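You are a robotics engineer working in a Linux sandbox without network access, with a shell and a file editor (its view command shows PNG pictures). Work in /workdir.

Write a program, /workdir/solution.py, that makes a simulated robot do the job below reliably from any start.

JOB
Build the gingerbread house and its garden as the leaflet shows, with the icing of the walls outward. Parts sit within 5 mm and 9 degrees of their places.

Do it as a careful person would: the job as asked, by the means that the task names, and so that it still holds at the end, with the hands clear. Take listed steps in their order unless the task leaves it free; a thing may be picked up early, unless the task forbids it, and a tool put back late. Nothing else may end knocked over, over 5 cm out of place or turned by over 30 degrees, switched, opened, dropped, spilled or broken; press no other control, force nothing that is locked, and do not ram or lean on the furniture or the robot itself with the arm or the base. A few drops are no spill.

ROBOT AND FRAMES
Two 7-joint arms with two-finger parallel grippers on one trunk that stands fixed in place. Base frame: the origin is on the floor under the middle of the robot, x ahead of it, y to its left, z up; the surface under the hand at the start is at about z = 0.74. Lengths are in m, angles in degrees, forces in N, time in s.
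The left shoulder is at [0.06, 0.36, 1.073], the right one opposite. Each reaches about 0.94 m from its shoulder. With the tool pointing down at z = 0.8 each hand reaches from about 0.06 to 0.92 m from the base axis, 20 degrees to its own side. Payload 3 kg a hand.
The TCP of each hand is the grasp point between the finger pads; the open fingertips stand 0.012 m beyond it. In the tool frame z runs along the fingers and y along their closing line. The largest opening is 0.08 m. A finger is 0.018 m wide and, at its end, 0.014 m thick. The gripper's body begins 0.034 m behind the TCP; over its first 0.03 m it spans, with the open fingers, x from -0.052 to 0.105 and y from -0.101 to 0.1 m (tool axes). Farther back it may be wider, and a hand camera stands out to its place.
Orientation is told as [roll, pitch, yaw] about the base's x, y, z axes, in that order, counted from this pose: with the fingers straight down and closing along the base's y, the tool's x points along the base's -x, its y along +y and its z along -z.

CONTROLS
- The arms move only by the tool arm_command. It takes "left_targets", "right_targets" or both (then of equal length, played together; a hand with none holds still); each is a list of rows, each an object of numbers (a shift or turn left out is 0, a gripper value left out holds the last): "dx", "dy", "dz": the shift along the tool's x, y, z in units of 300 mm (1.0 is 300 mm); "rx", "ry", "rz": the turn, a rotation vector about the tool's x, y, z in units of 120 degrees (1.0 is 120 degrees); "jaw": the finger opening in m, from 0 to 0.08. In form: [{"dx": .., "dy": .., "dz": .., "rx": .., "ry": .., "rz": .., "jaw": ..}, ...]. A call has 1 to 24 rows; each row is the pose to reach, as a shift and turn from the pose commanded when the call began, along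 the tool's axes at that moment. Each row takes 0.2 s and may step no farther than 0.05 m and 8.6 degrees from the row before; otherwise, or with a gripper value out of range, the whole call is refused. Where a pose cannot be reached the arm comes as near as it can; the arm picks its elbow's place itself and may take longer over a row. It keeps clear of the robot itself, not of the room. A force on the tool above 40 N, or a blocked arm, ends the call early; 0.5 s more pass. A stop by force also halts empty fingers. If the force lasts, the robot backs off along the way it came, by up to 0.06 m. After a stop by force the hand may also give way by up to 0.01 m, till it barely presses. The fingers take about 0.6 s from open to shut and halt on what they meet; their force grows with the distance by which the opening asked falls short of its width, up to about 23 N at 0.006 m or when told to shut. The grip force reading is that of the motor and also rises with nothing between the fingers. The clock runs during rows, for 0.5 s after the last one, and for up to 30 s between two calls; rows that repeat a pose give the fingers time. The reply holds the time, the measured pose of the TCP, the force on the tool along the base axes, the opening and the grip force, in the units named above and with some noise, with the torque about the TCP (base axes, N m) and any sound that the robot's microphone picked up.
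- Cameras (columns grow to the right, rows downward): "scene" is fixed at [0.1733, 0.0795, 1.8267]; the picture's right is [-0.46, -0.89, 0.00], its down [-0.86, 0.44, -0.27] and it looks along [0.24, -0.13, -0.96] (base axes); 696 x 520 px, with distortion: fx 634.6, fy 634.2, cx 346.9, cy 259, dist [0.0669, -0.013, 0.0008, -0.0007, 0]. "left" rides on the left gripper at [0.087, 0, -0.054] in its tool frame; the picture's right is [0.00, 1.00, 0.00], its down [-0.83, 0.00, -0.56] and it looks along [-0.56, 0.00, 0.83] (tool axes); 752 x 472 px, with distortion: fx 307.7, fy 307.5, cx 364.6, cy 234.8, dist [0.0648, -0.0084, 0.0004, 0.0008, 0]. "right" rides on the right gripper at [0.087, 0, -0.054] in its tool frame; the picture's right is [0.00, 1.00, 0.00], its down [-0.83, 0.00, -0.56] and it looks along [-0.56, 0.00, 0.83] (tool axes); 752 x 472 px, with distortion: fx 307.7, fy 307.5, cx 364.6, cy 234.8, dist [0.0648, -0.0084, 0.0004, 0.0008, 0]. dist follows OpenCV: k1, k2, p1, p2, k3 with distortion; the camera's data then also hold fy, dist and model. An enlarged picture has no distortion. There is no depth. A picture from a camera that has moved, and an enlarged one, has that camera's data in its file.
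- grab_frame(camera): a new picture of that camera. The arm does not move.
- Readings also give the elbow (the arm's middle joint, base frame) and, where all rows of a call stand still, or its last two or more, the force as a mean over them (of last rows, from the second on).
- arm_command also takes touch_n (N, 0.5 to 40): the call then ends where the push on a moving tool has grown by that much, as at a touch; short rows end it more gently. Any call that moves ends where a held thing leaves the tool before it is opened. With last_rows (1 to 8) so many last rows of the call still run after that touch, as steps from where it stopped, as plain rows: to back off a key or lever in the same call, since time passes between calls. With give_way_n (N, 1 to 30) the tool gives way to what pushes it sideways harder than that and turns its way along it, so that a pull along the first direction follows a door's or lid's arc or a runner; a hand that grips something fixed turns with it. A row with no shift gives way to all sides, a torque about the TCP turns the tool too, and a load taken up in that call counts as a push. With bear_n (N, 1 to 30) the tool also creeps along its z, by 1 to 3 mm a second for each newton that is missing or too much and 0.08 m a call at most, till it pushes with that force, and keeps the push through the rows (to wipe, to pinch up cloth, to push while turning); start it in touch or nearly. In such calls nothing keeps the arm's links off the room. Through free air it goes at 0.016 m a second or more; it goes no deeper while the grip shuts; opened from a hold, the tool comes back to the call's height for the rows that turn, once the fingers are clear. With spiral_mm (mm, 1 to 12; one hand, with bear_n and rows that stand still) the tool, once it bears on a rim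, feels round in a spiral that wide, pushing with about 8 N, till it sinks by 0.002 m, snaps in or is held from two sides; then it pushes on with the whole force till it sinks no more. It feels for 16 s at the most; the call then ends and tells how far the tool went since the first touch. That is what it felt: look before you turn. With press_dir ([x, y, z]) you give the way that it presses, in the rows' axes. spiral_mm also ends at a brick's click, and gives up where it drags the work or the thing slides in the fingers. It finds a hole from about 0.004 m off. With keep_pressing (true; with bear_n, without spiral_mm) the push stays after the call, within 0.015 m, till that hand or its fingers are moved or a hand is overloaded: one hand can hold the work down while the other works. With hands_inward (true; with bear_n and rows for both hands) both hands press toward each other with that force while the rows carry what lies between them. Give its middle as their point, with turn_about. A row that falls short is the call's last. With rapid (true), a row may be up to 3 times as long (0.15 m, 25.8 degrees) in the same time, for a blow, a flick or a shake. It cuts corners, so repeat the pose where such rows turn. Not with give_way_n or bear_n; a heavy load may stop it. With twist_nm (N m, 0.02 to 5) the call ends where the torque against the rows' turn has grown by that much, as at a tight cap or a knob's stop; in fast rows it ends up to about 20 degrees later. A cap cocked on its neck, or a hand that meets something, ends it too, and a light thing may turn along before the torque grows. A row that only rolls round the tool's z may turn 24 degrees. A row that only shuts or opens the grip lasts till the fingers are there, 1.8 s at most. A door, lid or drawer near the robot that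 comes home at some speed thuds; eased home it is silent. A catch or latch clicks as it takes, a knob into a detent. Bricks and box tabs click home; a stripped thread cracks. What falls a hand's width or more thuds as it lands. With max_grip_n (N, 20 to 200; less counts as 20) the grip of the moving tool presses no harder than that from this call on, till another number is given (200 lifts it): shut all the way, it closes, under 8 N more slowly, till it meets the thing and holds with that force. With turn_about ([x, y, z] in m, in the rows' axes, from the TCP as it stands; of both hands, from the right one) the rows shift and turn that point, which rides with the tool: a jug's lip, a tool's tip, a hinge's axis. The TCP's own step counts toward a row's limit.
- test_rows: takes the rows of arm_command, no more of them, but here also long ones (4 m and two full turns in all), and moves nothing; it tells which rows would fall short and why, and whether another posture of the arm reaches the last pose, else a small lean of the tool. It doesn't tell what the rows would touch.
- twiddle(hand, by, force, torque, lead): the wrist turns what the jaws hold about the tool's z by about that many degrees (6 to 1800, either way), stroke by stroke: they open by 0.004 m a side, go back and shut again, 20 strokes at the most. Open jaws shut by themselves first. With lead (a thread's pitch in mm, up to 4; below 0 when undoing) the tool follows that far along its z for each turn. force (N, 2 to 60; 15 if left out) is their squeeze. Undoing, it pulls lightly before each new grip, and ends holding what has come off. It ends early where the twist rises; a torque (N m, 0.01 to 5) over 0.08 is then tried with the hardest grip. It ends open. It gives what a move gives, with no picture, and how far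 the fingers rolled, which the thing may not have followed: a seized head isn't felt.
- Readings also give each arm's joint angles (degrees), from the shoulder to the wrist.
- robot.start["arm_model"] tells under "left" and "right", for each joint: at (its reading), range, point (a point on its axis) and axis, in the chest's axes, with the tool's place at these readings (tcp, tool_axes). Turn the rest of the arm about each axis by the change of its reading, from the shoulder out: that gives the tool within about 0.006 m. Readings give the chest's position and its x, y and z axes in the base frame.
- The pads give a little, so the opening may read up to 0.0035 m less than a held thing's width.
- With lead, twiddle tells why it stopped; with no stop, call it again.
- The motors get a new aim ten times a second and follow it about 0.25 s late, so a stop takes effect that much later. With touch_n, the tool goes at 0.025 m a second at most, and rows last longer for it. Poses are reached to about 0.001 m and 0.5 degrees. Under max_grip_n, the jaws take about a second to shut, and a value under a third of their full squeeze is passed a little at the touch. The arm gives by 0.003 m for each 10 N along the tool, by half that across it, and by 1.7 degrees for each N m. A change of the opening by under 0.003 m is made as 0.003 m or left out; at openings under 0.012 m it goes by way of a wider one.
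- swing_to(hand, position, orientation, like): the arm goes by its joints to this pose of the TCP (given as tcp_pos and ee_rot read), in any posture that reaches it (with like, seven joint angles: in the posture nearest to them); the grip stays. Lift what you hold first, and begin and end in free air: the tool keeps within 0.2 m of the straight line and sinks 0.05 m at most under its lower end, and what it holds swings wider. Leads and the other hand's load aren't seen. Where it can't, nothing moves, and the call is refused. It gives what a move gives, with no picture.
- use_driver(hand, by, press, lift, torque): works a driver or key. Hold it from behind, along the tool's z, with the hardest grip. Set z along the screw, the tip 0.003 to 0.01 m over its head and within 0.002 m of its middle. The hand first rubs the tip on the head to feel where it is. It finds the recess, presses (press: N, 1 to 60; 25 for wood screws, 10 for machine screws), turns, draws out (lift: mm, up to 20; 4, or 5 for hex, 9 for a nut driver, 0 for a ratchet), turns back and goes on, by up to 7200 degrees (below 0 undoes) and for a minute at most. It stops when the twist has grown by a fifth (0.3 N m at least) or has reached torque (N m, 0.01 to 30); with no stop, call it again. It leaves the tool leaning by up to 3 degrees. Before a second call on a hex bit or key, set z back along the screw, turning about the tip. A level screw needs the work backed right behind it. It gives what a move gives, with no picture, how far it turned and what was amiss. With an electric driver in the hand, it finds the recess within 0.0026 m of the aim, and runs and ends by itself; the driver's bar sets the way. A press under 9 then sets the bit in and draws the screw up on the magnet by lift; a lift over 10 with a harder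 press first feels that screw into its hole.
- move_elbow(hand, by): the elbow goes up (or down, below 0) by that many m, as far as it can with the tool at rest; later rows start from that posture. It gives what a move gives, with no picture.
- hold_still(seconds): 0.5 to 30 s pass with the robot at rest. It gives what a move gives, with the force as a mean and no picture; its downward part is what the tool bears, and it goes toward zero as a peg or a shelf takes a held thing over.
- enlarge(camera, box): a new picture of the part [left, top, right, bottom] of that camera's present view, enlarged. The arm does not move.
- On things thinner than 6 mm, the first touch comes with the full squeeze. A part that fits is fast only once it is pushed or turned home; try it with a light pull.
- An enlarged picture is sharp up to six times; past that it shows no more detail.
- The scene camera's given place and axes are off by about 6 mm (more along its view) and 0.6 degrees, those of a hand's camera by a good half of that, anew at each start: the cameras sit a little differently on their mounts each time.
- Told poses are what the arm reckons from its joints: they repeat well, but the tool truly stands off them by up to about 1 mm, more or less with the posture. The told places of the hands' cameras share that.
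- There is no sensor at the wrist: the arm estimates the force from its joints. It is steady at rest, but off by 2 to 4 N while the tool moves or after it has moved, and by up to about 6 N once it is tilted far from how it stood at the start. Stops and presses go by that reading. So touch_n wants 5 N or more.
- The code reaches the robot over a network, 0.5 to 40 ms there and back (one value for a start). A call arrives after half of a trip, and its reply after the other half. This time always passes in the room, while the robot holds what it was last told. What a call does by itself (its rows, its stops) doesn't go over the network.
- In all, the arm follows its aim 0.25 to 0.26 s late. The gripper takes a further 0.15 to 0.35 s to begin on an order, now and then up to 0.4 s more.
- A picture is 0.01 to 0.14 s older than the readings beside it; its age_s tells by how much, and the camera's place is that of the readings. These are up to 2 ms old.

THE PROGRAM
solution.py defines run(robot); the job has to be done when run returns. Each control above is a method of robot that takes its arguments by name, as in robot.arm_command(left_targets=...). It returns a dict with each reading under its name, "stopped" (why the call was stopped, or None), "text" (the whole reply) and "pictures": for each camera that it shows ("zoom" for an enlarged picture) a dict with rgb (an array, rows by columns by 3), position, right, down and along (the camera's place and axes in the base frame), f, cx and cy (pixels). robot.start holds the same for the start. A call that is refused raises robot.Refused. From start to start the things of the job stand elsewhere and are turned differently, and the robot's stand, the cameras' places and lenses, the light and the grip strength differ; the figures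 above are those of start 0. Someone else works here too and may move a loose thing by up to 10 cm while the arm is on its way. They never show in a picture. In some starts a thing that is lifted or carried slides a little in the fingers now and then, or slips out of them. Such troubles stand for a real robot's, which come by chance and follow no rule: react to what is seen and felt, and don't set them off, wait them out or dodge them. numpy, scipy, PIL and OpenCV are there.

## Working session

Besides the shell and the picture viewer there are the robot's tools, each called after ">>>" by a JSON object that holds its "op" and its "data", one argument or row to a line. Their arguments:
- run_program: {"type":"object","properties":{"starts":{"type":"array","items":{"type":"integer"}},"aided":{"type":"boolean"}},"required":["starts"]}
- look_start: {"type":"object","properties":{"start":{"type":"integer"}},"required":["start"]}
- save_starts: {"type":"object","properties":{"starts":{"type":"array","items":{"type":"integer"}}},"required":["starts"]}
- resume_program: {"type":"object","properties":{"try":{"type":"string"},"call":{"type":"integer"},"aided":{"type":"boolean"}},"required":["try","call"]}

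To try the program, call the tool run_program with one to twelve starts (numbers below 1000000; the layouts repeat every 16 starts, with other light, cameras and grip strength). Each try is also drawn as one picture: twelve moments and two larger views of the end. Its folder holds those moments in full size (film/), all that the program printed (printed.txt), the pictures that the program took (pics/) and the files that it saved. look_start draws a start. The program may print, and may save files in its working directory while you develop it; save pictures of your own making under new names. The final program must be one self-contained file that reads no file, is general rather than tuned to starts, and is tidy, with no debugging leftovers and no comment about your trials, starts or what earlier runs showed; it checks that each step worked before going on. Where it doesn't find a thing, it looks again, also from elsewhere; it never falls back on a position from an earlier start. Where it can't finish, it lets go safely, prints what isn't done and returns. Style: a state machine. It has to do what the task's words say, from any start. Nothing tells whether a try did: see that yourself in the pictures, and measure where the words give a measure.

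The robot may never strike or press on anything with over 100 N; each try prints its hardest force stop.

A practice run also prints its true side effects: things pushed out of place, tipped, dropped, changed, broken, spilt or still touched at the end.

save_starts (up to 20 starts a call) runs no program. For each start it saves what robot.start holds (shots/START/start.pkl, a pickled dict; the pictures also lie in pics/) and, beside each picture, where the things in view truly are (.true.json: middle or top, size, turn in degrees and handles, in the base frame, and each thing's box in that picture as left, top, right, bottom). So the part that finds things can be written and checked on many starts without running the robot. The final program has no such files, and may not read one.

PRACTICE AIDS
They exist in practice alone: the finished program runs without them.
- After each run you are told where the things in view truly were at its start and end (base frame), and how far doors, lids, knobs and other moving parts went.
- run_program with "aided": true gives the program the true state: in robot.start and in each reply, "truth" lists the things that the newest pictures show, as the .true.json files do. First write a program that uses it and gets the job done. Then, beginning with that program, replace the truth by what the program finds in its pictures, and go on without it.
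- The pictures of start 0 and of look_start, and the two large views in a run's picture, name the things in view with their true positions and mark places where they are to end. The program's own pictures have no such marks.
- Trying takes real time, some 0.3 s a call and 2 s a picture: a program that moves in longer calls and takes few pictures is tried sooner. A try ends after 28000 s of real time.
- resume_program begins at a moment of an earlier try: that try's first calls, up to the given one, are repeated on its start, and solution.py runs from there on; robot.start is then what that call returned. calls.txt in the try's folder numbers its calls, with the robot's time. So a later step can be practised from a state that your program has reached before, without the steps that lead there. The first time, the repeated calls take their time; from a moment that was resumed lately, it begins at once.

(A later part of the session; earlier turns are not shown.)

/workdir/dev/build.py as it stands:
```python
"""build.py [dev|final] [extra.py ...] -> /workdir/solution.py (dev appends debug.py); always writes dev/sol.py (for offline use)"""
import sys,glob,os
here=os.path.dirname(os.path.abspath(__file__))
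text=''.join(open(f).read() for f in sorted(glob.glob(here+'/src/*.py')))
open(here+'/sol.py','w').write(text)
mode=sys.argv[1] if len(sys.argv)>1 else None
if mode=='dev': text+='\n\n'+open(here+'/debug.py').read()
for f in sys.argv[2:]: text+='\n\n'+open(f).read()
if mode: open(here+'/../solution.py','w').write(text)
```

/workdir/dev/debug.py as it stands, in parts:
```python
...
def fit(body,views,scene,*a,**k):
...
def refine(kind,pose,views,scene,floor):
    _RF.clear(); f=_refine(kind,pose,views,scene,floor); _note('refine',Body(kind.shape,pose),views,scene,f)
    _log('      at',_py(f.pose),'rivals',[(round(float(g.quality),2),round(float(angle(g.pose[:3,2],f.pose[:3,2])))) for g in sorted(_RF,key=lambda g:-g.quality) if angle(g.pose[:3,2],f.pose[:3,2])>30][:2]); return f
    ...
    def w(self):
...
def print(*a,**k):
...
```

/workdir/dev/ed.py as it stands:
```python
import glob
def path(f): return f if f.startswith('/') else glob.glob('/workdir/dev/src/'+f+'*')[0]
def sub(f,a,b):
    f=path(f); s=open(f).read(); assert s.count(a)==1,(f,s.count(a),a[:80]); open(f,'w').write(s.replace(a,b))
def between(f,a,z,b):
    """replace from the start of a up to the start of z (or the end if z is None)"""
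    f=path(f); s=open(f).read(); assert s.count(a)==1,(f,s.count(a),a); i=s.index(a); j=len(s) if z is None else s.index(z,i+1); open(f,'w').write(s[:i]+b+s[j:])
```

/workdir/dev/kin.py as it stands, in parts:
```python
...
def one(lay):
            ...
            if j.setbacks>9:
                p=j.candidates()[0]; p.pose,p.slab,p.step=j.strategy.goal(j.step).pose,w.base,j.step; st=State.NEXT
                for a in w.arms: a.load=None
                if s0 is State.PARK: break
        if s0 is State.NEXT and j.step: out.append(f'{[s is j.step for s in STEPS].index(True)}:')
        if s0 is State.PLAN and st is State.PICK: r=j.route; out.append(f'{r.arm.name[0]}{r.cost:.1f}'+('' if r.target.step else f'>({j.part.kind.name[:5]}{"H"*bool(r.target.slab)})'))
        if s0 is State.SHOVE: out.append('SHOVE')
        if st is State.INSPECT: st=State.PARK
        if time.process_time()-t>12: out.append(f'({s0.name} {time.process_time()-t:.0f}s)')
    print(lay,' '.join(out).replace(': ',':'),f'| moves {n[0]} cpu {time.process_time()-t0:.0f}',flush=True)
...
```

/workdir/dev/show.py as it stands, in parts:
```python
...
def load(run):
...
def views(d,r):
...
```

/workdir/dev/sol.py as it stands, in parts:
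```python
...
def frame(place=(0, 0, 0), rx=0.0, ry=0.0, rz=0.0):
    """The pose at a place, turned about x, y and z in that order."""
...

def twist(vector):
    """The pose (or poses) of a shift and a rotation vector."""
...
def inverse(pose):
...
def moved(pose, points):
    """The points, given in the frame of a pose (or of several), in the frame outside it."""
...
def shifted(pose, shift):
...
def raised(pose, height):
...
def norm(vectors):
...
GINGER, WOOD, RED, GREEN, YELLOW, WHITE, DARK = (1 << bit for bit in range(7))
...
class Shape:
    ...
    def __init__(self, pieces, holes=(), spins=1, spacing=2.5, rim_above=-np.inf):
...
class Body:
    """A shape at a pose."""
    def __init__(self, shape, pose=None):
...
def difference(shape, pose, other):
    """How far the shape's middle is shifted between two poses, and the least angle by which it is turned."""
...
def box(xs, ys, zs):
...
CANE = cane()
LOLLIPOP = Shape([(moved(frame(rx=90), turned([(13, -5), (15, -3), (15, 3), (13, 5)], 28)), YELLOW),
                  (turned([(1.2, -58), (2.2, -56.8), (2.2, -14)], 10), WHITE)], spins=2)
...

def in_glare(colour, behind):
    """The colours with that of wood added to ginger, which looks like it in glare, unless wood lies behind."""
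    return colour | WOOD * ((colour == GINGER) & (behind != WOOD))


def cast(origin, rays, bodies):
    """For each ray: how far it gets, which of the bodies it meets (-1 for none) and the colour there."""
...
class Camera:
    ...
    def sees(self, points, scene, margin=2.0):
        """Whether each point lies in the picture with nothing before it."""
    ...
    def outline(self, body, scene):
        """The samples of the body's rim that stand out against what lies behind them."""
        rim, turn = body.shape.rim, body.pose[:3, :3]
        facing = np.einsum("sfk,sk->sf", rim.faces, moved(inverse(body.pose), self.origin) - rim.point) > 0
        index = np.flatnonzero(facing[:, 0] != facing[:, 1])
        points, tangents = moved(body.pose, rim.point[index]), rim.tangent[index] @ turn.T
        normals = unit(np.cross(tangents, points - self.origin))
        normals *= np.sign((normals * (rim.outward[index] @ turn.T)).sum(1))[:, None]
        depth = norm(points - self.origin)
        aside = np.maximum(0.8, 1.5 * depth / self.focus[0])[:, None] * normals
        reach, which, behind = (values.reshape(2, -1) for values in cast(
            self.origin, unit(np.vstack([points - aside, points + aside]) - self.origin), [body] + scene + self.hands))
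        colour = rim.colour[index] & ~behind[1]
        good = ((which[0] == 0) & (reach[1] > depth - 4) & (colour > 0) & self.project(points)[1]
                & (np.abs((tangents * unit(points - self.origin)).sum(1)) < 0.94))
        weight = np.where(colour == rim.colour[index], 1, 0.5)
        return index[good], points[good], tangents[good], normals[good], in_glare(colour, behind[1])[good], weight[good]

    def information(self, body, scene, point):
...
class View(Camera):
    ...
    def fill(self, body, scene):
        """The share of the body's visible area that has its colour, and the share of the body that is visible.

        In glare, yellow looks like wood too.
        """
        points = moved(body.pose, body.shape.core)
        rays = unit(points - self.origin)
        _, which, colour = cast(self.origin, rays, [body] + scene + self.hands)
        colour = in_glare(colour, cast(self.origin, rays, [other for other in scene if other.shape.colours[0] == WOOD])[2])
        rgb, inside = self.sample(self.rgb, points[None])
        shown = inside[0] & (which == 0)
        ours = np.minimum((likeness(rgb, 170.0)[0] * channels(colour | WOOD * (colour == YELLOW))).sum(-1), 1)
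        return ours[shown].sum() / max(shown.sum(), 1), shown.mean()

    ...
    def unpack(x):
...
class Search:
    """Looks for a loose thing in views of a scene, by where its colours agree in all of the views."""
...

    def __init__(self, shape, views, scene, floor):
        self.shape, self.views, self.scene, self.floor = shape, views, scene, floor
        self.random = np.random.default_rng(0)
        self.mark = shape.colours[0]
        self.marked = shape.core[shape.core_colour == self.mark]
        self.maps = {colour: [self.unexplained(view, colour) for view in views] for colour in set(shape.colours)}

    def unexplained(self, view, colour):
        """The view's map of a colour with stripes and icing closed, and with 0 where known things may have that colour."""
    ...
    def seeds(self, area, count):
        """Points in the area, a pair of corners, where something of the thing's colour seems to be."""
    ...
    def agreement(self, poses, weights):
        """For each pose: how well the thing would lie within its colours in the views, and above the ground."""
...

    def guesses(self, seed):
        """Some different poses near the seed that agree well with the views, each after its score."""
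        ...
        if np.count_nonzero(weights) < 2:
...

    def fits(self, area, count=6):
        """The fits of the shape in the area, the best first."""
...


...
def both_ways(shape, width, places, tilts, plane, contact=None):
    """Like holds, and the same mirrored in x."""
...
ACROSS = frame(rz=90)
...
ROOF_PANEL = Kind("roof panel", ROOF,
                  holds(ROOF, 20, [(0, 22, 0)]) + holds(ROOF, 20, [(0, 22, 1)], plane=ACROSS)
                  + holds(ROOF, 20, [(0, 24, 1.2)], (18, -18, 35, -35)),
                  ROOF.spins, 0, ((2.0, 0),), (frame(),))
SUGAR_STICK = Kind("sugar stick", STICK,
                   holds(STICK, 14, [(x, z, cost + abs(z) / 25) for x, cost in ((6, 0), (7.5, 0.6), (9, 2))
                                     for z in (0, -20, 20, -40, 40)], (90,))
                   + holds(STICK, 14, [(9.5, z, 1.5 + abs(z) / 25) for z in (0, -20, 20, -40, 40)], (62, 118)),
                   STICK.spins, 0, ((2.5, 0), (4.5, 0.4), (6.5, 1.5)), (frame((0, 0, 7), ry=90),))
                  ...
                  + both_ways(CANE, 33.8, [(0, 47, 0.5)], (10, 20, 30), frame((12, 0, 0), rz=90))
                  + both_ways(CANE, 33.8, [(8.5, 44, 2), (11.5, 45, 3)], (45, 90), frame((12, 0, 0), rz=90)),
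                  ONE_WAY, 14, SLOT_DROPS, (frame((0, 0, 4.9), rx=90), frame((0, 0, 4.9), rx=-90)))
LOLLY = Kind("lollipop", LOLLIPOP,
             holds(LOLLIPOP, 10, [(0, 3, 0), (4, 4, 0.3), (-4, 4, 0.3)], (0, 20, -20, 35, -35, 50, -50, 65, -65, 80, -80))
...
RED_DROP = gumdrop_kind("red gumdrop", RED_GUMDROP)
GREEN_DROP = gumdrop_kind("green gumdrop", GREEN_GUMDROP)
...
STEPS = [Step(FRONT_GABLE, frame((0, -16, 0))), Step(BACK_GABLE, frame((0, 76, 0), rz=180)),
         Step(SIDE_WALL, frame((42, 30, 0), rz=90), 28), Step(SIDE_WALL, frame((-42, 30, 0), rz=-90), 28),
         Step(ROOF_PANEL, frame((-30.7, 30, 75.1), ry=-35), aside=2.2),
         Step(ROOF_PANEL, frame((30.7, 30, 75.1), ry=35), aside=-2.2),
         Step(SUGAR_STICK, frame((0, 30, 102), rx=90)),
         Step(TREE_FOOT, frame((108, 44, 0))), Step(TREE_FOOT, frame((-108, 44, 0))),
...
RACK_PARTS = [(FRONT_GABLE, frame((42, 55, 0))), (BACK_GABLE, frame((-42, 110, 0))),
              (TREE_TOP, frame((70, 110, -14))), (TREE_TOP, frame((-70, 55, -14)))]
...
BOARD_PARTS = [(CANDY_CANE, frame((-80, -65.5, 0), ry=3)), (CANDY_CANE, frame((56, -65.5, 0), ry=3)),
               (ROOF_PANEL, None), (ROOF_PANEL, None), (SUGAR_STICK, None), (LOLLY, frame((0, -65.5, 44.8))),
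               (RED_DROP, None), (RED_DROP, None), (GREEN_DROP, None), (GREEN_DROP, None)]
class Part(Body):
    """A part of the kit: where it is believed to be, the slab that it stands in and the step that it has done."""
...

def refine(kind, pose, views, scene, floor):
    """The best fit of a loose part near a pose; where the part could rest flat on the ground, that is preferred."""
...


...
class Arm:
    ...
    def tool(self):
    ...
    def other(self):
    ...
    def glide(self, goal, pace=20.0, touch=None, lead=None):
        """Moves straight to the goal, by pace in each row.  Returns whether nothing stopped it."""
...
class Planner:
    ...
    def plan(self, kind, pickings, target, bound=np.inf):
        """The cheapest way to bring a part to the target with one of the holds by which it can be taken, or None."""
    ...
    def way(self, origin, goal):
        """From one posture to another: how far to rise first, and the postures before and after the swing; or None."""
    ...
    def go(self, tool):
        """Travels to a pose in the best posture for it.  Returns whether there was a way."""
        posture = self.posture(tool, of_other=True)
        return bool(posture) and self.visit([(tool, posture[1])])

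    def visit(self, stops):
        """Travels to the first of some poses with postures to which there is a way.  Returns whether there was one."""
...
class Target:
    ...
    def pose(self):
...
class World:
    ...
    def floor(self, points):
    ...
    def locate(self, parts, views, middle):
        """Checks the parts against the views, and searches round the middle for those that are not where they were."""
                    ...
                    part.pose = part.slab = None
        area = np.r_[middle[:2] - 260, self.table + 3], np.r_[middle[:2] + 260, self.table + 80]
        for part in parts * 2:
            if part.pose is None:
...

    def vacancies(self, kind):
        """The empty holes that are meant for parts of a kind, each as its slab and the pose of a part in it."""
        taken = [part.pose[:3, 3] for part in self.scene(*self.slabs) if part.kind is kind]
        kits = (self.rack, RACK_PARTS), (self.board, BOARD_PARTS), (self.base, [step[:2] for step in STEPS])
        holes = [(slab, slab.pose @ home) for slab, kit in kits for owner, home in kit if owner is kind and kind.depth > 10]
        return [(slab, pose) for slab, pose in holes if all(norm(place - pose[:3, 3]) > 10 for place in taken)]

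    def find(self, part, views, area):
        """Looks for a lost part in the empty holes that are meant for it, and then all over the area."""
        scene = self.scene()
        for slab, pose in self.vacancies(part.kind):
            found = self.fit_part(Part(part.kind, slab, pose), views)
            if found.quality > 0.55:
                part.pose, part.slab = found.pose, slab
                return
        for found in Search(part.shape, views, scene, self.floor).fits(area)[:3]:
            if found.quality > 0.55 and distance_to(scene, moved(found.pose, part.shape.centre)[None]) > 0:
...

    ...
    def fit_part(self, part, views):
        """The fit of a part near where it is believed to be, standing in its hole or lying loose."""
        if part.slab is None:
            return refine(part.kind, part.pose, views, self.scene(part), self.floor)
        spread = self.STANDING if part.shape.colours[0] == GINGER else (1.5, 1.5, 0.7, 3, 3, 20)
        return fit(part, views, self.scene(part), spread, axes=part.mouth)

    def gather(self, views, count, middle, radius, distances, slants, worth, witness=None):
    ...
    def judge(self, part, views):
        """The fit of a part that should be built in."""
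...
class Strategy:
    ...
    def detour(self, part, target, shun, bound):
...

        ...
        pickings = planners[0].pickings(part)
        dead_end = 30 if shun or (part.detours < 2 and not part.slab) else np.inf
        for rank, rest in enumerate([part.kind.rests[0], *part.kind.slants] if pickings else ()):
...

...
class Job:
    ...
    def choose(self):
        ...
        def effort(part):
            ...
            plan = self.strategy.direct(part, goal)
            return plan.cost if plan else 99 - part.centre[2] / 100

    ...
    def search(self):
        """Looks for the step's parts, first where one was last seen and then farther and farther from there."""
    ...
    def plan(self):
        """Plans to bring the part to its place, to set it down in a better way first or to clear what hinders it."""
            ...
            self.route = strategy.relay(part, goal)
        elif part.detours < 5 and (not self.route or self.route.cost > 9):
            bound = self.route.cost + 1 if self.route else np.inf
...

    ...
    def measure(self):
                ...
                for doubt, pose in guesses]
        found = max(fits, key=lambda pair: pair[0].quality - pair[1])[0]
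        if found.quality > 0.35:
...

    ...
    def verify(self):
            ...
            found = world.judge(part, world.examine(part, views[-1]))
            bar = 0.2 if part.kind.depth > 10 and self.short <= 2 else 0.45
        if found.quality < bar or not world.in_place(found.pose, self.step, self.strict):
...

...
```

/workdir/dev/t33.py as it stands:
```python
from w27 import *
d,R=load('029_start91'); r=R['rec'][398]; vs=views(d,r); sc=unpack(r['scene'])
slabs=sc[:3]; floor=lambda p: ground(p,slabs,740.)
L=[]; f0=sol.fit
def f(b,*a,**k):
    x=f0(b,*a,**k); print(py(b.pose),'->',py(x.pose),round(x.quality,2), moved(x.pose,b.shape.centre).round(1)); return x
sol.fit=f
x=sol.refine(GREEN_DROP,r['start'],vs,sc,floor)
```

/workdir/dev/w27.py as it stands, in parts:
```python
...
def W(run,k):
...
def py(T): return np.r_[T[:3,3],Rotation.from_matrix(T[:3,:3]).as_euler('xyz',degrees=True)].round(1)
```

```bash
cd /workdir/dev; cat t32.py; cp -r src src_bak8; python - <<'E'
from ed import *
sub('30','''def in_glare(colour, behind):
    """The colours with that of wood added to ginger, which looks like it in glare, unless wood lies behind."""
    return colour | WOOD * ((colour == GINGER) & (behind != WOOD))
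''','''def in_glare(body, colour, behind):
    """The colours, with that of wood added to ginger on a body that faces the light, unless wood lies behind."""
    faces_up = abs(body.pose[2, np.argmin(np.ptp(body.shape.corners, axis=0))]) > 0.6
    return colour | WOOD * (faces_up & (colour == GINGER) & (behind != WOOD))
''')
sub('30','''        weight = np.where(colour == rim.colour[index], 1, 0.5)
        return index[good], points[good], tangents[good], normals[good], in_glare(colour, behind[1])[good], weight[good]
''','''        weight, colour = np.where(colour == rim.colour[index], 1, 0.5), in_glare(body, colour, behind[1])
        return index[good], points[good], tangents[good], normals[good], colour[good], weight[good]
''')
sub('30','''        colour = in_glare(colour, cast(self.origin, rays, [other for other in scene if other.shape.colours[0] == WOOD])[2])
''','''        trays = [other for other in scene if other.shape.colours[0] == WOOD]
        colour = in_glare(body, colour, cast(self.origin, rays, trays)[2])
''')
between('40','def refine(kind, pose, views, scene, floor):',None,'''def refine(kind, pose, views, scene, floor, again=True):
    """The best fit of a loose part near a pose; where the part could rest flat on the ground, that is preferred."""
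    shape, free = kind.shape, fit(Body(kind.shape, pose), views, scene)
    turn, sink, doubt = (181, 15, 0.2) if shape.radius < 20 else (25, 7, 0.05)
    centre, rests, scores = moved(free.pose, shape.centre), [], [(free.quality - doubt, free)]
    options = [frame(rz=yaw) @ rest for rest in kind.rests for yaw in range(0, 360, 5)]
    for rest in sorted(options, key=lambda option: difference(shape, option, free.pose)[1]):
        if difference(shape, rest, free.pose)[1] < turn and all(difference(shape, rest, old)[1] > 40 for old in rests):
            rests.append(rest)
    for rest, level in itertools.product(rests, np.unique(floor(centre + box((-4, 4), (-4, 4), (0,))))):
        middle = moved(rest, shape.centre)
        if abs(level + middle[2] - centre[2]) < sink:
            rest = shifted(rest, np.r_[centre[:2] - middle[:2], level])
            found = fit(Body(shape, rest), views, scene, (5, 5, 0.6, 0.3, 0.3, 25), (5, 3.5, 2, 1.5),
                        frame(moved(rest, shape.centre)))
            scores.append((found.quality - 0.1 * (rest[2, 2] < -0.9), found))
    best = max(scores, key=lambda pair: pair[0])[1]
    if again and difference(shape, best.pose, free.pose)[0] > 2.5:
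        return refine(kind, best.pose, views, scene, floor, False)
    return best
''')
sub('65','dead_end = 30 if shun or (part.detours < 2 and not part.slab) else np.inf','dead_end = 30 if shun or not part.slab else np.inf')
sub('70','return plan.cost if plan else 99 - part.centre[2] / 100','return plan.cost if plan else 99 + part.detours // 3 - part.centre[2] / 100 - part.pose[2, 2]')
sub('70','elif part.detours < 5 and','elif part.detours < 7 and')
sub('70',"found = max(fits, key=lambda pair: pair[0].quality - pair[1])[0]","found = max(fits, key=lambda pair: pair[0].quality - pair[1] * (1 + 20 / (pair[0].support + 1)))[0]")
sub('60','''        """Travels to a pose in the best posture for it.  Returns whether there was a way."""
        posture = self.posture(tool, of_other=True)
        return bool(posture) and self.visit([(tool, posture[1])])
''','''        """Travels to a pose in the best posture for it, if need be from higher up.  Returns whether there was a way."""
        for rise in (0, 60, 120) if (posture := self.posture(tool, of_other=True)) else ():
            if rise and self.arm.tool[2, 3] < tool[2, 3] + 200:
                self.arm.glide(raised(self.arm.tool, rise), 10)
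            if self.visit([(tool, posture[1])]):
                return True
        return False
''')
E
sed -i 's/^def refine(kind,pose,views,scene,floor):\r\?$/def refine(kind,pose,views,scene,floor,again=True):/; s/f=_refine(kind,pose,views,scene,floor);/f=_refine(kind,pose,views,scene,floor,again);/' debug.py; python build.py; sed -i 's/print(py(b.pose).*return x/return x/' t33.py; echo 'print(py(x.pose),x.quality)' >> t33.py; python t33.py; time python t32.py 029_start88 029_start80 2>&1 | tail -30
```

```text
"""old vs new quality of recorded fits (tight refit at the recorded pose)"""
from show import *
import sol_old as old, collections
def oviews(vs): 
    out=[]
    for v in vs:
        o=old.View.__new__(old.View); o.__dict__.update(v.__dict__); o.maps={}; out.append(o)
    return out
st=collections.defaultdict(list)
for run in sys.argv[1:]:
    d,R=load(run)
    for k,r in enumerate(R['rec']):
        if r['who'] in('judge','approach','fit_part','refine') and r['name'] in('ROOF','GABLE','WALL','FENCE','LOWER_TREE','UPPER_TREE') and (k%2 or r['who']!='judge'):
            b=Body(getattr(sol,r['name']),r['pose']); sc=unpack(r['scene'])
            try: vs=views(d,r)
            except ValueError: continue
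            a=old.fit(b,oviews(vs),sc,(1,1,1,1,1,1),(2.5,1.5)); n=fit(b,vs,sc,(1,1,1,1,1,1),(2.5,1.5))
            st[r['name'],r['who']].append((a.quality,n.quality,norm(offset(a.pose,n.pose)[:3])))
            if abs(a.quality-n.quality)>.12: print(run,k,r['who'],r['name'],round(a.quality,2),round(n.quality,2))
for k,v in sorted(st.items()): v=np.array(v); print(k,len(v),'mean',v.mean(0),'min',v.min(0)[:2],'maxshift',v[:,2].max().round(1))
[ 614.  -393.5  766.5 -179.6   88.2  -48.1] 1.0
029_start88 143 judge ROOF 0.44 0.83
029_start88 147 judge ROOF 0.39 0.8
('FENCE', 'approach') 2 mean [0.98 0.98 0.  ] min [0.96 0.96] maxshift 0.0
('FENCE', 'fit_part') 8 mean [0.94 0.94 0.  ] min [0.89 0.89] maxshift 0.0
('FENCE', 'judge') 4 mean [0.84 0.84 0.  ] min [0.72 0.72] maxshift 0.0
('GABLE', 'approach') 4 mean [0.95 0.95 0.  ] min [0.89 0.89] maxshift 0.0
('GABLE', 'fit_part') 4 mean [0.9 0.9 0. ] min [0.88 0.88] maxshift 0.0
('GABLE', 'judge') 7 mean [0.88 0.88 0.  ] min [0.73 0.73] maxshift 0.0
('LOWER_TREE', 'approach') 3 mean [0.95 0.95 0.  ] min [0.93 0.93] maxshift 0.0
('LOWER_TREE', 'fit_part') 9 mean [0.53 0.53 0.  ] min [0. 0.] maxshift 0.0
('LOWER_TREE', 'judge') 4 mean [0.76 0.76 0.  ] min [0.58 0.58] maxshift 0.0
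('LOWER_TREE', 'refine') 2 mean [0.84 0.84 0.  ] min [0.8 0.8] maxshift 0.0
('ROOF', 'approach') 6 mean [0.97 0.97 0.08] min [0.95 0.95] maxshift 0.4
('ROOF', 'judge') 6 mean [0.7  0.84 0.05] min [0.39 0.76] maxshift 0.1
('ROOF', 'refine') 12 mean [0.89 0.9  0.04] min [0.79 0.77] maxshift 0.3
('UPPER_TREE', 'approach') 2 mean [0.88 0.88 0.  ] min [0.85 0.85] maxshift 0.0
('UPPER_TREE', 'fit_part') 7 mean [0.84 0.84 0.  ] min [0.74 0.74] maxshift 0.0
('UPPER_TREE', 'judge') 4 mean [0.76 0.76 0.  ] min [0.66 0.66] maxshift 0.0
('WALL', 'approach') 4 mean [0.93 0.93 0.  ] min [0.83 0.83] maxshift 0.0
('WALL', 'fit_part') 4 mean [0.83 0.83 0.  ] min [0.79 0.79] maxshift 0.0
('WALL', 'judge') 6 mean [0.84 0.84 0.  ] min [0.61 0.61] maxshift 0.0
real	0m12.893s
user	0m12.644s
sys	0m0.358s
```

```bash
cd /workdir/dev; cat > t35.py <<'E'
from w27 import *
for k in (420,436,449):
    j,d,R=W('029_start83',k); w=j.world; r=R['rec'][k]; vs=views(d,r); sc=unpack(r['scene'])
    m=w.base.centre; area=np.r_[m[:2]-260,743],np.r_[m[:2]+260,820]
    S=Search(CANE,vs,sc,w.floor)
    print(k,[s.round() for s in S.seeds(area,6)])
    for s in S.seeds(area,6)[:2]:
        print('  g',[(round(float(a),2),py(p).round().tolist()) for a,p in S.guesses(s)])
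    for f in S.fits(area)[:5]: print('   ',round(f.quality,2),round(f.support),py(f.pose),moved(f.pose,CANE.centre).round())
E
python t35.py
```

```text
420 [array([435., -22., 771.]), array([439., -54., 771.]), array([675., 210., 787.]), array([691., 170., 819.]), array([431., -10., 799.]), array([671.,   2., 811.])]
  g [(0.55, [441.0, -68.0, 765.0, -32.0, 60.0, 66.0]), (0.59, [441.0, -69.0, 767.0, 105.0, -79.0, 171.0]), (0.6, [441.0, -64.0, 763.0, 56.0, -78.0, -138.0]), (0.52, [429.0, -3.0, 788.0, -161.0, -54.0, -99.0])]
  g [(0.54, [442.0, -70.0, 763.0, -29.0, 59.0, 71.0]), (0.6, [441.0, -70.0, 766.0, 101.0, -76.0, 176.0]), (0.59, [428.0, -7.0, 796.0, -164.0, -44.0, -94.0]), (0.62, [442.0, -70.0, 764.0, 92.0, -73.0, -175.0])]
    0.9 97 [ 426.3  -14.3  817.2 -169.7    1.9  -89. ] [431. -25. 793.]
    0.85 111 [440.1 -74.9 768.6 122.9 -65.  151.8] [435. -49. 774.]
    0.84 105 [440.7 -73.9 767.7 120.3 -66.8 155.2] [435. -48. 774.]
    0.82 110 [440.8 -74.2 767.3 118.8 -66.5 156.8] [435. -48. 774.]
    0.86 97 [440.7 -70.7 761.  -27.   59.8  70.9] [438. -44. 762.]
436 [array([435., -22., 771.]), array([439., -54., 771.]), array([439., -22., 803.]), array([443., -54., 803.]), array([447.,   6., 771.]), array([739.,   2., 759.])]
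  g [(0.48, [434.0, -7.0, 781.0, 173.0, -66.0, -76.0]), (0.56, [442.0, -70.0, 776.0, -174.0, -72.0, 93.0]), (0.36, [434.0, -7.0, 770.0, -6.0, 71.0, -88.0]), (0.51, [434.0, -5.0, 794.0, 178.0, -50.0, -81.0])]
  g [(0.58, [442.0, -72.0, 765.0, -154.0, -86.0, 72.0]), (0.49, [442.0, -72.0, 766.0, 3.0, 68.0, 101.0]), (0.48, [434.0, -8.0, 766.0, 116.0, -84.0, -20.0]), (0.41, [433.0, -8.0, 768.0, -13.0, 68.0, -94.0])]
    0.75 106 [ 441.1  -37.1  818.7 -175.6    1.8   96.4] [438. -26. 794.]
    0.84 138 [435.   -7.9 784.2 171.  -61.4 -75.1] [438. -35. 783.]
    0.76 115 [439.9 -26.8 822.1 175.7   1.5 -83.7] [439. -38. 797.]
    0.84 129 [441.5 -73.5 758.6   4.6  63.1 101.1] [438. -46. 759.]
    0.79 114 [ 441.3  -37.1  817.7 -175.3    0.9   96.5] [438. -26. 793.]
449 [array([659., -94., 791.]), array([439., -38., 767.]), array([443., -70., 767.]), array([447., -10., 775.]), array([671., -70., 775.]), array([443., -30., 799.])]
  g [(0.17, [645.0, -129.0, 826.0, -157.0, -34.0, 35.0]), (0.14, [673.0, -76.0, 759.0, -6.0, 26.0, -141.0]), (0.22, [647.0, -120.0, 810.0, -131.0, 50.0, -56.0]), (0.17, [680.0, -65.0, 766.0, 34.0, -56.0, 13.0])]
  g [(0.31, [435.0, -6.0, 765.0, 103.0, -71.0, -7.0]), (0.41, [442.0, -69.0, 772.0, -118.0, -62.0, 35.0]), (0.17, [436.0, -10.0, 764.0, -7.0, 67.0, -92.0]), (0.31, [434.0, -10.0, 768.0, -141.0, -81.0, -122.0])]
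    0.92 87 [ 443.   -70.2  769.  -112.2  -62.4   29.8] [444. -44. 775.]
    0.9 75 [ 440.1  -64.8  770.6 -133.9  -61.1   46.1] [442. -38. 773.]
    0.79 92 [433.9 -11.9 763.  -81.5 -79.6 179.5] [435. -36. 775.]
    0.75 85 [434.4 -11.5 760.4  75.8 -67.1  20.6] [442. -34. 774.]
    0.74 83 [433.8 -10.7 762.   81.1 -66.8  16. ] [442. -34. 774.]
```

```bash
cd /workdir/dev; cp sol.py sol_old.py; python - <<'E'
from ed import *
sub('35','''    def __init__(self, shape, views, scene, floor):
        self.shape, self.views, self.scene, self.floor = shape, views, scene, floor
        self.random = np.random.default_rng(0)
        self.mark = shape.colours[0]
        self.marked = shape.core[shape.core_colour == self.mark]
        self.maps = {colour: [self.unexplained(view, colour) for view in views] for colour in set(shape.colours)}
''','''    def __init__(self, kind, views, scene, floor):
        self.shape, self.views, self.scene, self.floor = kind.shape, views, scene, floor
        self.random = np.random.default_rng(0)
        self.mark = self.shape.colours[0]
        self.marked = self.shape.core[self.shape.core_colour == self.mark]
        self.maps = {colour: [self.unexplained(view, colour) for view in views] for colour in set(self.shape.colours)}
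        self.anchor = frame(-self.marked.mean(0))
        self.rests = np.array([frame(rz=yaw) @ rest for rest in kind.rests for yaw in range(0, 360, 10)]) @ inverse(self.anchor)
        self.rests[:, :2, 3] = 0
''')
between('35','    def guesses(self, seed):','    def fits(self','''    def climb(self, poses, weights, resting):
        """From some of the best of these poses, climbs to better agreement; a resting thing only slides and spins."""
        starts = []
        for pose in poses[np.argsort(-self.agreement(poses @ self.anchor, weights))[:200]]:
            if len(starts) < 3 and all(difference(self.shape, pose, other)[1] > 35 for other in starts):
                starts.append(pose)
        for pose in starts:
            upright = np.abs(pose[2, :3])
            spread = np.r_[np.ptp(self.marked, axis=0) / 7 + 1.5, 10, 10, 10] * (np.r_[1 - upright, upright] if resting else 1)
            for _ in range(8):
                steps = self.random.normal(size=(120, 6)) * spread
                scores = self.agreement(pose @ twist(steps) @ self.anchor, weights)
                best = np.argsort(-scores)[:15]
                pose, spread = pose @ twist(steps[best].mean(0)), 0.4 * spread + 0.6 * steps[best].std(0)
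            yield scores[best].mean() + 0.25 * resting, pose @ self.anchor

    def guesses(self, seed):
        """Some different poses near the seed that agree well with the views, each after its score."""
        weights = np.array([view.sees(seed + box((-5, 5), (-5, 5), (3,)), self.scene, 8).mean() for view in self.views])
        if np.count_nonzero(weights) < 2:
            return []
        return [*self.climb(frame(seed) @ self.TURNS, weights, False),
                *self.climb(frame((*seed[:2], self.floor(seed[None])[0])) @ self.rests, weights, True)]

''')
sub('65','Search(part.shape, views','Search(part.kind, views')
sub('65','''        area = np.r_[middle[:2] - 260, self.table + 3], np.r_[middle[:2] + 260, self.table + 80]
''','''        top = 130 if norm(middle - self.base.centre) < 100 else 80
        area = np.r_[middle[:2] - 260, self.table + 3], np.r_[middle[:2] + 260, self.table + top]
''')
between('65','    def vacancies(self, kind):','        for found in Search','''    def vacancies(self, kind):
        """The empty places that are meant for parts of a kind, each as its slab and the pose of a part in it."""
        taken = [part.pose[:3, 3] for part in self.scene(*self.slabs) if part.kind is kind]
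        kits = (self.rack, RACK_PARTS), (self.board, BOARD_PARTS), (self.base, [step[:2] for step in STEPS])
        places = [(slab, slab.pose @ home) for slab, kit in kits for owner, home in kit if owner is kind and home is not None]
        return [(slab, pose) for slab, pose in places if all(norm(place - pose[:3, 3]) > 10 for place in taken)]

    def find(self, part, views, area):
        """Looks for a lost part in the empty places that are meant for it, and then all over the area."""
        scene = self.scene()
        for slab, pose in self.vacancies(part.kind):
            found = self.fit_part(Part(part.kind, slab, pose), views)
            if found.quality > 0.55:
                part.pose, part.slab = found.pose, slab
                return
''')
sub('65','''            return refine(part.kind, part.pose, views, self.scene(part), self.floor)
''','''            return refine(part.kind, part.pose, views, self.scene(part), self.floor)
        if not part.kind.depth:
            return self.judge(part, views)
''')
sub('70','bar = 0.2 if part.kind.depth > 10 and self.short <= 2 else 0.45','bar = 0.45 if self.short > 2 else 0.2 if part.kind.depth > 10 else 0.38')
sub('40','''                  + both_ways(CANE, 33.8, [(8.5, 44, 2), (11.5, 45, 3)], (45, 90), frame((12, 0, 0), rz=90)),
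''','''                  + both_ways(CANE, 33.8, [(8.5, 44, 2), (11.5, 45, 3)], (45, 90), frame((12, 0, 0), rz=90))
                  + both_ways(CANE, 9.8, [(8.7, z, 2.5) for z in (-6, 10, 24)], (90,), ACROSS),
''')
E
python build.py; sed -i 's/Search(CANE,/Search(CANDY_CANE,/; /for s in S.seeds(area,6)\[:2\]/,+1d' t35.py; python t35.py
cat > t36.py <<'E'
"""survey regression: search for the loose parts in the recorded board views, old and new"""
from w27 import *
import time, sol_old as old
for run in sys.argv[1:]:
    d,R=load(run); ks=[k for k,r in enumerate(R['rec']) if r['state']=='survey' and r['who']=='refine']
    j,d,R=W(run,ks[-1]); w=j.world; vs=views(d,R['rec'][ks[-1]])
    loose=[p for p in w.parts if any(p.kind is k for k in(ROOF_PANEL,SUGAR_STICK,RED_DROP,GREEN_DROP))]
    loose.sort(key=lambda p:[k.name for k,_ in BOARD_PARTS].index(p.kind.name))
    ref=[(p.kind,p.pose) for p in loose]
    for p in loose: p.pose=p.slab=None
    t=time.process_time(); w.locate(loose,vs,w.board.pose[:3,3]+(-20,25,0)); out=[]
    for p in loose:
        if p.pose is None: out.append('LOST '+p.kind.name); continue
        e=min((difference(p.shape,p.pose,q) for k,q in ref if k is p.kind))
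        if e[0]>1.5 or e[1]>4 or p.slab: out.append(f'{p.kind.name} {e[0]:.1f} {e[1]:.0f} {bool(p.slab)}')
    print(run,len(loose),f'{time.process_time()-t:.0f}s',out,flush=True)
E
export OMP_NUM_THREADS=1; (python t36.py 029_start8{0,1,2,3,4,5} 027_start7{1,6,8} > /tmp/a1 2>&1 &  python t36.py 029_start8{6,7,8} 029_start9{1,4,5} 023_start2{5,6} > /tmp/a2 2>&1; wait); cat /tmp/a1 /tmp/a2 | cut -c1-200
```

```text
420 [array([435., -22., 771.]), array([439., -54., 771.]), array([675., 210., 787.]), array([691., 170., 819.]), array([431., -10., 799.]), array([671.,   2., 811.])]
    0.98 128 [440.  -59.2 764.3 -88.4   1.    8.2] [448. -33. 765.]
    0.95 125 [439.9 -59.2 764.4 -88.5   0.8   8.2] [448. -33. 765.]
    0.87 97 [440.8 -70.7 760.5 -27.   59.6  71. ] [438. -44. 761.]
    0.86 98 [440.7 -69.9 759.6 -23.7  56.9  74.3] [438. -43. 762.]
    0.82 105 [440.6 -74.5 768.1 123.3 -64.8 151.8] [435. -48. 773.]
436 [array([435., -22., 771.]), array([439., -54., 771.]), array([439., -22., 803.]), array([443., -54., 803.]), array([447.,   6., 771.]), array([739.,   2., 759.])]
    0.98 139 [439.7 -60.4 763.7 -88.6   1.9   7.6] [448. -35. 764.]
    0.98 139 [439.8 -60.5 763.7 -89.2  -0.4   7.6] [448. -35. 764.]
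    0.98 139 [439.7 -60.5 763.6 -88.9   1.5   7.6] [448. -35. 764.]
    0.99 142 [439.7 -60.6 763.3 -89.9  -1.1   7.3] [448. -35. 764.]
    0.94 127 [ 439.5  -42.   818.9 -177.8   12.1   98.2] [438. -36. 792.]
449 [array([659., -94., 791.]), array([439., -38., 767.]), array([443., -70., 767.]), array([447., -10., 775.]), array([671., -70., 775.]), array([443., -30., 799.])]
    1.0 96 [439.8 -58.3 764.8 -94.3  -6.3   6.9] [449. -33. 764.]
    0.99 96 [439.8 -58.2 764.8 -94.3  -6.2   6.8] [449. -33. 764.]
    0.99 96 [439.8 -58.2 764.8 -94.2  -6.3   6.8] [449. -33. 764.]
    0.97 77 [ 440.4  -66.1  771.8 -141.6  -63.4   54.2] [441. -39. 774.]
    0.89 74 [ 440.5  -64.9  771.1 -134.5  -62.5   46.4] [442. -38. 774.]
029_start80 7 17s []
029_start81 7 16s []
029_start82 7 15s []
029_start83 7 15s []
029_start84 7 16s []
029_start85 7 16s []
027_start71 7 17s []
Traceback (most recent call last):
  File "/workdir/dev/t36.py", line 5, in <module>
    d,R=load(run); ks=[k for k,r in enumerate(R['rec']) if r['state']=='survey' and r['who']=='refine']
        ~~~~^^^^^
  File "/workdir/dev/show.py", line 5, in load
    d=glob.glob(f'/workdir/runs/*{run}')[-1]; return d,pickle.load(open(d+'/rec.pkl','rb'))
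      ~~~~~~~~~~~~~~~~~~~~~~~~~~~~~~~~~~^^^^
IndexError: list index out of range
029_start86 7 16s []
029_start87 7 16s ['red gumdrop 2.4 174 False']
029_start88 7 16s []
029_start91 7 16s []
029_start94 7 18s ['red gumdrop 2.4 176 False']
029_start95 7 16s []
023_start25 7 16s []
023_start26 7 14s ['green gumdrop 1.9 8 False']
```

```bash
cd /workdir; cat > dev/placed.py <<'E'
import glob,re,sys,collections
import numpy as np
S=collections.defaultdict(list); tries=collections.defaultdict(list)
for g in sys.argv[1:]:
  for d in sorted(glob.glob(f'/workdir/runs/{g}*')):
    last={}; n=collections.Counter()
    for l in open(d+'/log.txt'):
        if m:=re.match(r'(-?\d+) ([A-Z_]+) call',l):
            step=int(m[1]); n[step]+=m[2]=='SEAT'
        if m:=re.search(r'placed \[\s*([\d.]+)\s+([\d.]+)',l): last[step]=(float(m[1]),float(m[2]))
    for k,v in last.items(): S[k].append(v); tries[k].append(n[k])
for k in sorted(S):
    v=np.array(S[k]); print(k,len(v),'shift mean/max',v[:,0].mean().round(1),v[:,0].max(),'turn',v[:,1].mean().round(1),np.sort(v[:,1])[-3:],'seats',np.mean(tries[k]).round(1))
E
python dev/placed.py 029; python dev/sum.py 029 -v | grep "^11@\|^==" | paste - - | cut -c1-330
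```

```text
0 12 shift mean/max 0.6 1.1 turn 0.7 [0.9 1.  1.1] seats 1.0
1 12 shift mean/max 0.5 0.8 turn 0.7 [0.9 1.1 1.4] seats 1.1
2 12 shift mean/max 0.7 1.0 turn 0.6 [0.8 0.8 1.3] seats 1.0
3 12 shift mean/max 0.8 2.2 turn 0.6 [0.6 1.2 1.3] seats 1.1
4 11 shift mean/max 0.5 1.6 turn 0.5 [0.6 0.7 0.7] seats 1.0
5 11 shift mean/max 0.7 1.1 turn 0.3 [0.4 0.4 0.6] seats 1.0
6 11 shift mean/max 0.6 1.0 turn 0.6 [0.6 0.8 0.8] seats 1.3
7 11 shift mean/max 1.0 1.9 turn 1.2 [1.3 1.5 2.7] seats 1.0
8 11 shift mean/max 0.7 1.3 turn 1.1 [1.4 1.4 1.5] seats 1.0
9 11 shift mean/max 1.2 2.7 turn 1.0 [1.4 2.5 3.2] seats 1.0
10 11 shift mean/max 1.6 3.5 turn 1.3 [2.6 2.8 3.8] seats 1.1
11 10 shift mean/max 0.9 2.3 turn 2.2 [3.2 4.1 8.1] seats 2.1
12 11 shift mean/max 1.4 1.7 turn 2.2 [2.6 2.9 2.9] seats 1.0
13 10 shift mean/max 1.2 1.9 turn 2.4 [2.7 2.9 4.9] seats 1.0
14 11 shift mean/max 0.9 1.5 turn 0.1 [0.1 0.1 0.3] seats 1.3
15 9 shift mean/max 1.0 1.3 turn 0.1 [0.1 0.1 0.1] seats 1.2
16 10 shift mean/max 0.6 1.0 turn 0.1 [0.1 0.1 0.3] seats 1.3
17 10 shift mean/max 0.5 1.0 turn 0.1 [0.2 0.2 0.2] seats 1.4
18 9 shift mean/max 0.5 1.0 turn 0.8 [1.  1.2 1.7] seats 1.1
19 10 shift mean/max 0.9 2.0 turn 0.7 [0.9 1.2 1.4] seats 1.1
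== 029_start80	11@485: r1.7 c0.7/g7/d0 MEASURE@507[-0.3 -0.1 -1.2 0.5 -1.4 -0.2] [VERI: does not sit in its place] l1.8 c0.7/g7/d0 MEASURE@566[ 0.6 -0. -0.6 -0.1 0.3 1.1] [VERI: does not sit in its place] l1.9 c0.7/g7/d0 MEASURE@623[ 0.1 -0.4 -8. -1. -0.4 0.1] stop(SE643)  [2.3 8.1]s1.5
== 029_start81	11@400: r5.5 #258appr=0.41 c1.8/g7/d0 MEASURE@422[-0.1 0.2 0. 0.2 -0.4 0.1] [VERI: does not sit in its place] l3.6 c2.0/g7/d0 MEASURE@485[-0.2 -0.1 0.4 -0.1 0.6 1. ] [VERI: does not sit in its place]
== 029_start82	11@356: r3.9 detour(lollipop) c0.7/g7/d0.8 r5.6 c1.9/g7/d0 MEASURE@407[ 0.1 0.2 0.7 -0.2 0.3 -0.9] [VERI: does not sit in its place] l2.0 c0.5/g7/d0 MEASURE@465[ 0. -0.2 0.3 0.3 -0.4 -0. ] stop(SE483)  [0.4 0.8]s0.6
== 029_start83	11@416: cpu28.2 l5.0 detour(lollipop) c2.6/g7/d0.8 r5.8 #288appr=0.30 r8.4 #290appr=0.29 r6.6 detour(lollipop in hole) stop(CA498 arm_command row 8 (right hand): the held thing left the tool; the commanded pose is now th) SOUND 498 ['heard: thud'] [CARR: the right hand was held up] SEARCH@501 #300fit_=0.00 #301fit
== 029_start84	11@354: l7.2 c1.9/g7/d0 MEASURE@380[-0.4 -0.2 0.4 0.1 -0.1 1. ]  [0.1 0.4]s0.2
== 029_start85	11@444: r5.5 detour(lollipop) c1.7/g7/d0.8 r6.0 c2.0/g7/d0 MEASURE@493[ 0.1 -0.6 -2.5 -0.2 0.2 0.2] [VERI: does not sit in its place] l1.0 c0.5/g7/d0 MEASURE@552[-0.5 -0.2 0.3 0.1 0.6 0.7]  [0.4 0.9]s0.9
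== 029_start86	11@369: l8.0 c2.5/g7/d0 MEASURE@396[ 0.1 -0.2 -0.4 -0.7 5.3 1.1]  [2. 4.1]s1.1
== 029_start87	11@400: r5.9 c2.0/g7/d0 MEASURE@423[-0.2 -0.6 -1. 0.4 -0.3 1.1]  [0.6 0.8]s0.1
== 029_start88	== 029_start91
11@354: r4.2 detour(lollipop) c0.6/g7/d0.8 r5.6 c1.3/g7/d0 MEASURE@402[-0.1 0.8 -0.1 -1. -0.2 -1.8]  [1.2 2.4]s0.5	== 029_start94
11@398: r10.8 detour(lollipop) c4.3/g4/d4 r7.3 c2.0/g7/d0 MEASURE@446[ 0. -1.2 1.6 0.7 0.2 -0.5]  [0.5 0.9]s-0.3	== 029_start95
11@375: r10.1 detour(lollipop) c1.7/g7/d0.8 r5.5 c1.8/g7/d0 MEASURE@422[-0.1 0.5 -1.3 -0.8 5.5 -0.6]  [0.2 0.6]s0.5	
```

```bash
cd /workdir; for s in 80 81 82 85; do echo == $s; sed -n '/^11 CHOOSE/,/^12 CHOOSE/p' runs/029_start$s/log.txt | grep "lollipop [lr]\|opening\|   cost\|held\|judge\|SETBACK\|placed\|fit_part" | sed -E 's/ +/ /g; s/LOLLIPOP //; s/v\[[0-9, ]+\]//' | cut -c1-125; done
```

```text
== 80
 #304 fit_part  q=0.86/0.72 s71 d=[-0.1 0.2 0.3 -0.1 0.7 -0.1]
 lollipop right cost 1.7 w 10 hold [ 0. 0. 3. 0. 20. 0.] gap 7 tool [ 429.1 -315. 805.3 0. 20.3 90.1]
 opening 9.2 squeeze 19 width 10
 cost 0.7 gap 7 drop 0 height 26 tool [427.2 108.3 806.7 0. 20. 92.5]
 held [-0.3 -0.1 -1.2 0.5 -1.4 -0.2]
 #348 judge  q=0.33/0.00 s23 d=[ 0.7 1.8 1.6 -2.1 0.8 0.7]
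 #349 judge  q=0.72/0.63 s45 d=[ 2.9 5.2 0.3 -6.5 3.7 0.6]
 #352 judge  q=0.22/0.09 s21 d=[ 2.4 1.2 -0.1 -1.3 2.5 -1.8]
 #353 judge  q=0.80/0.65 s73 d=[ 3. 5.2 -0.1 -7.6 3.9 1.3]
 SETBACK the part does not sit in its place
 #354 fit_part  q=0.91/0.81 s54 d=[-0.2 0.2 0.3 1.7 -0.4 -0.5]
 lollipop left cost 1.8 w 10 hold [ 4. 0. 4. 0. -0. 0.] gap 7 tool [421.5 107.2 808.1 6. -3.6 -86.9]
 opening 8.9 squeeze 23 width 10
 cost 0.7 gap 7 drop 0 height 26 tool [427.4 104.3 807.7 -0. -0. -87.5]
 held [ 0.6 -0. -0.6 -0.1 0.3 1.1]
 #398 judge  q=0.24/0.28 s16 d=[-1.2 -2.5 0.1 2.7 -1.4 2.2]
 #399 judge  q=0.88/0.77 s57 d=[-6. -2.6 -0.5 2.6 -7.5 -1.2]
 #402 judge  q=0.39/0.39 s36 d=[-2.8 -2.2 -1.4 2.3 -3.1 3.3]
 #403 judge  q=0.80/0.74 s74 d=[-5.9 -2.6 -0.7 3.2 -7.4 -1.4]
 SETBACK the part does not sit in its place
 #404 fit_part  q=0.90/0.83 s55 d=[-0.3 -0.5 0.3 2.9 -0.3 0.5]
 lollipop left cost 1.9 w 10 hold [ 4. 0. 4. 0. -0. 0.] gap 7 tool [423.5 110.9 807.7 6.1 -7.6 -88.6]
 opening 9.2 squeeze 12 width 10
 cost 0.7 gap 7 drop 0 height 26 tool [427.4 104.3 807.7 -0. -0. -87.5]
 held [ 0.1 -0.4 -8. -1. -0.4 0.1]
 #444 judge  q=0.09/0.05 s6 d=[-0.3 -1.3 0.1 1.4 -0.3 -0. ]
 #445 judge  q=0.80/0.60 s50 d=[-0.3 -5.4 -0.2 6.2 -0.4 0. ]
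 #448 judge  q=0.21/0.07 s20 d=[ 0.1 -1.3 -0.3 1.4 0.1 -1.7]
 #449 judge  q=0.77/0.59 s72 d=[ 0.1 -5.2 -0.5 8.1 0.1 0.8]
 placed [2.3 8.1] short 1.5
== 81
 lollipop right cost 5.5 w 29.3 hold [ -0. -11.7 1. 0. 50. -90. ] gap 7 tool [ 530.7 -365. 775.1 -0.1 -40.3 178.2]
 opening 27.8 squeeze 9 width 29.3
 cost 1.8 gap 7 drop 0 height 26 tool [401.5 156.7 804.9 -0. 50. 174.1]
 held [-0.1 0.2 0. 0.2 -0.4 0.1]
 #301 judge  q=0.24/0.11 s16 d=[ 3.8 1.9 -0.9 -2.1 4.1 -0.9]
 #302 judge  q=0.98/0.97 s65 d=[ 4. 4.9 -0.9 -5.6 5.1 0.5]
 #305 judge  q=0.18/0.11 s17 d=[ 4. 1.7 -0.8 -1.8 4.4 0.9]
 #306 judge  q=0.96/0.99 s90 d=[ 4. 5. -0.7 -5.7 5.2 0.5]
 SETBACK the part does not sit in its place
 #307 fit_part  q=0.92/0.87 s60 d=[-0.4 0.1 0.5 0.2 -0.5 -0.3]
 lollipop left cost 3.6 w 10 hold [ 0. 0. 3. -0. -50. 180.] gap 7 tool [418.1 151. 806.7 -7.8 -45. -90. ]
 opening 9.2 squeeze 12 width 10
 cost 2.0 gap 7 drop 0 height 26 tool [413.1 155.5 806.9 -0. -50. -95.9]
 held [-0.2 -0.1 0.4 -0.1 0.6 1. ]
 #346 judge  q=0.26/0.23 s16 d=[-1.5 3.1 -0.2 -3.5 -1.6 -0.1]
 #347 judge  q=0.90/0.80 s55 d=[-3.8 5.2 0.2 -5.2 -5. -1.3]
 #350 judge  q=0.62/0.31 s60 d=[-2. 3.4 0.3 -4.2 -2.2 -2.1]
 #351 judge  q=0.77/0.75 s74 d=[-3.4 5.1 0.1 -5.5 -4.4 -1.7]
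 SETBACK the part does not sit in its place
 #352 fit_part  q=0.88/0.82 s54 d=[ 0. 0.1 -0.4 -1.9 0.3 0.9]
== 82
 lollipop right cost 3.9 w 29.3 hold [ 0. 11.7 1. -90. -90. 0. ] gap 7 tool [ 412.3 -177.7 757.3 0.1 0.2 60.3]
 opening 28.1 squeeze 6 width 29.3
 cost 0.7 gap 7 drop 0.8 height 12 tool [ 627. -388.5 774.5 -0. 0. -46.4]
 lollipop right cost 5.6 w 29.3 hold [ -0. -11.7 1. 0. 50. -90. ] gap 7 tool [ 628.8 -389.6 775.3 -0. -40.1 134.2]
 opening 28.1 squeeze 6 width 29.3
 cost 1.9 gap 7 drop 0 height 26 tool [515.2 46. 805.1 0. 50. 180. ]
 held [ 0.1 0.2 0.7 -0.2 0.3 -0.9]
 #301 judge  q=0.07/0.03 s5 d=[ 1.2 1.4 0.1 -1.5 1.4 0.1]
 #302 judge  q=0.90/0.87 s60 d=[ 1.9 6. -0.3 -7.1 2.3 -0.4]
 #305 judge  q=0.63/0.04 s64 d=[ 2.2 3.5 -0.7 -4.4 2.4 -0.9]
 #306 judge  q=0.92/0.87 s88 d=[ 1.8 6. -0.3 -7. 2.3 0. ]
 SETBACK the part does not sit in its place
 #307 fit_part  q=0.82/0.87 s53 d=[-0.9 -0.4 0.1 3.8 -0.9 1.9]
 lollipop left cost 2.0 w 10 hold [ 4. 0. 4. -0. -20. 180.] gap 7 tool [532.5 48.9 808.1 -3.2 -18.3 -87. ]
 opening 9.4 squeeze 12 width 10
 cost 0.5 gap 7 drop 0 height 26 tool [526.9 50. 808.1 0. -20. -90. ]
 held [ 0. -0.2 0.3 0.3 -0.4 -0. ]
 #351 judge  q=0.91/0.82 s60 d=[ 0.1 -0.6 0.3 0.7 0.1 -0.2]
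 #352 judge  q=0.92/0.84 s60 d=[ 0. -0.6 0.4 0.7 -0.1 -0.3]
 placed [0.4 0.8] short 0.6
== 85
 lollipop right cost 5.5 w 29.3 hold [ 4.3 -9. 2.5 -90. 30. -180. ] gap 7 tool [ 413.7 -137.3 754.7 0.2 -0.1 92.3]
 opening 27.0 squeeze 14 width 29.3
 cost 1.7 gap 7 drop 0.8 height 12 tool [ 533. -284.2 771.7 0. 0. 74.9]
 lollipop right cost 6.0 w 29.3 hold [ -0. -11.7 1. 0. 50. -90. ] gap 7 tool [ 535.2 -279.4 774.9 0.1 -40.3 134.7]
 opening 27.4 squeeze 12 width 29.3
 cost 2.0 gap 7 drop 0 height 26 tool [537.1 70.3 805. 0. 50. 87.9]
 held [ 0.1 -0.6 -2.5 -0.2 0.2 0.2]
 #348 judge  q=0.57/0.57 s30 d=[ 0.3 -2.2 -0.2 1.6 0.3 -1.5]
 #349 judge  q=0.99/1.00 s46 d=[ 6.3 -2.3 -0.7 1.4 8. -1.1]
 #352 judge  q=0.54/0.60 s50 d=[ 2.8 -1.9 -0.2 2. 3.1 -3.7]
 #353 judge  q=0.84/1.00 s78 d=[ 6.2 -2.3 -0.4 1.5 7.9 -0.6]
 SETBACK the part does not sit in its place
 #354 fit_part  q=0.76/0.97 s48 d=[-0. -0. -0. 3.1 -0.1 -0.4]
 lollipop left cost 1.0 w 10 hold [ 0. 0. 3. -0. -20. 180.] gap 7 tool [530.3 61.4 806.5 4.6 -12.1 175.4]
 opening 9.1 squeeze 17 width 10
 cost 0.5 gap 7 drop 0 height 26 tool [536.7 58.6 807. 0. -20. 177.9]
 held [-0.5 -0.2 0.3 0.1 0.6 0.7]
 #397 judge  q=0.89/0.89 s47 d=[-0.6 0.3 -0. -0.3 -0.7 -0.5]
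 #398 judge  q=0.90/0.90 s50 d=[-1. 0.2 -0.3 -1.1 -1.3 1. ]
 placed [0.4 0.9] short 0.9
```

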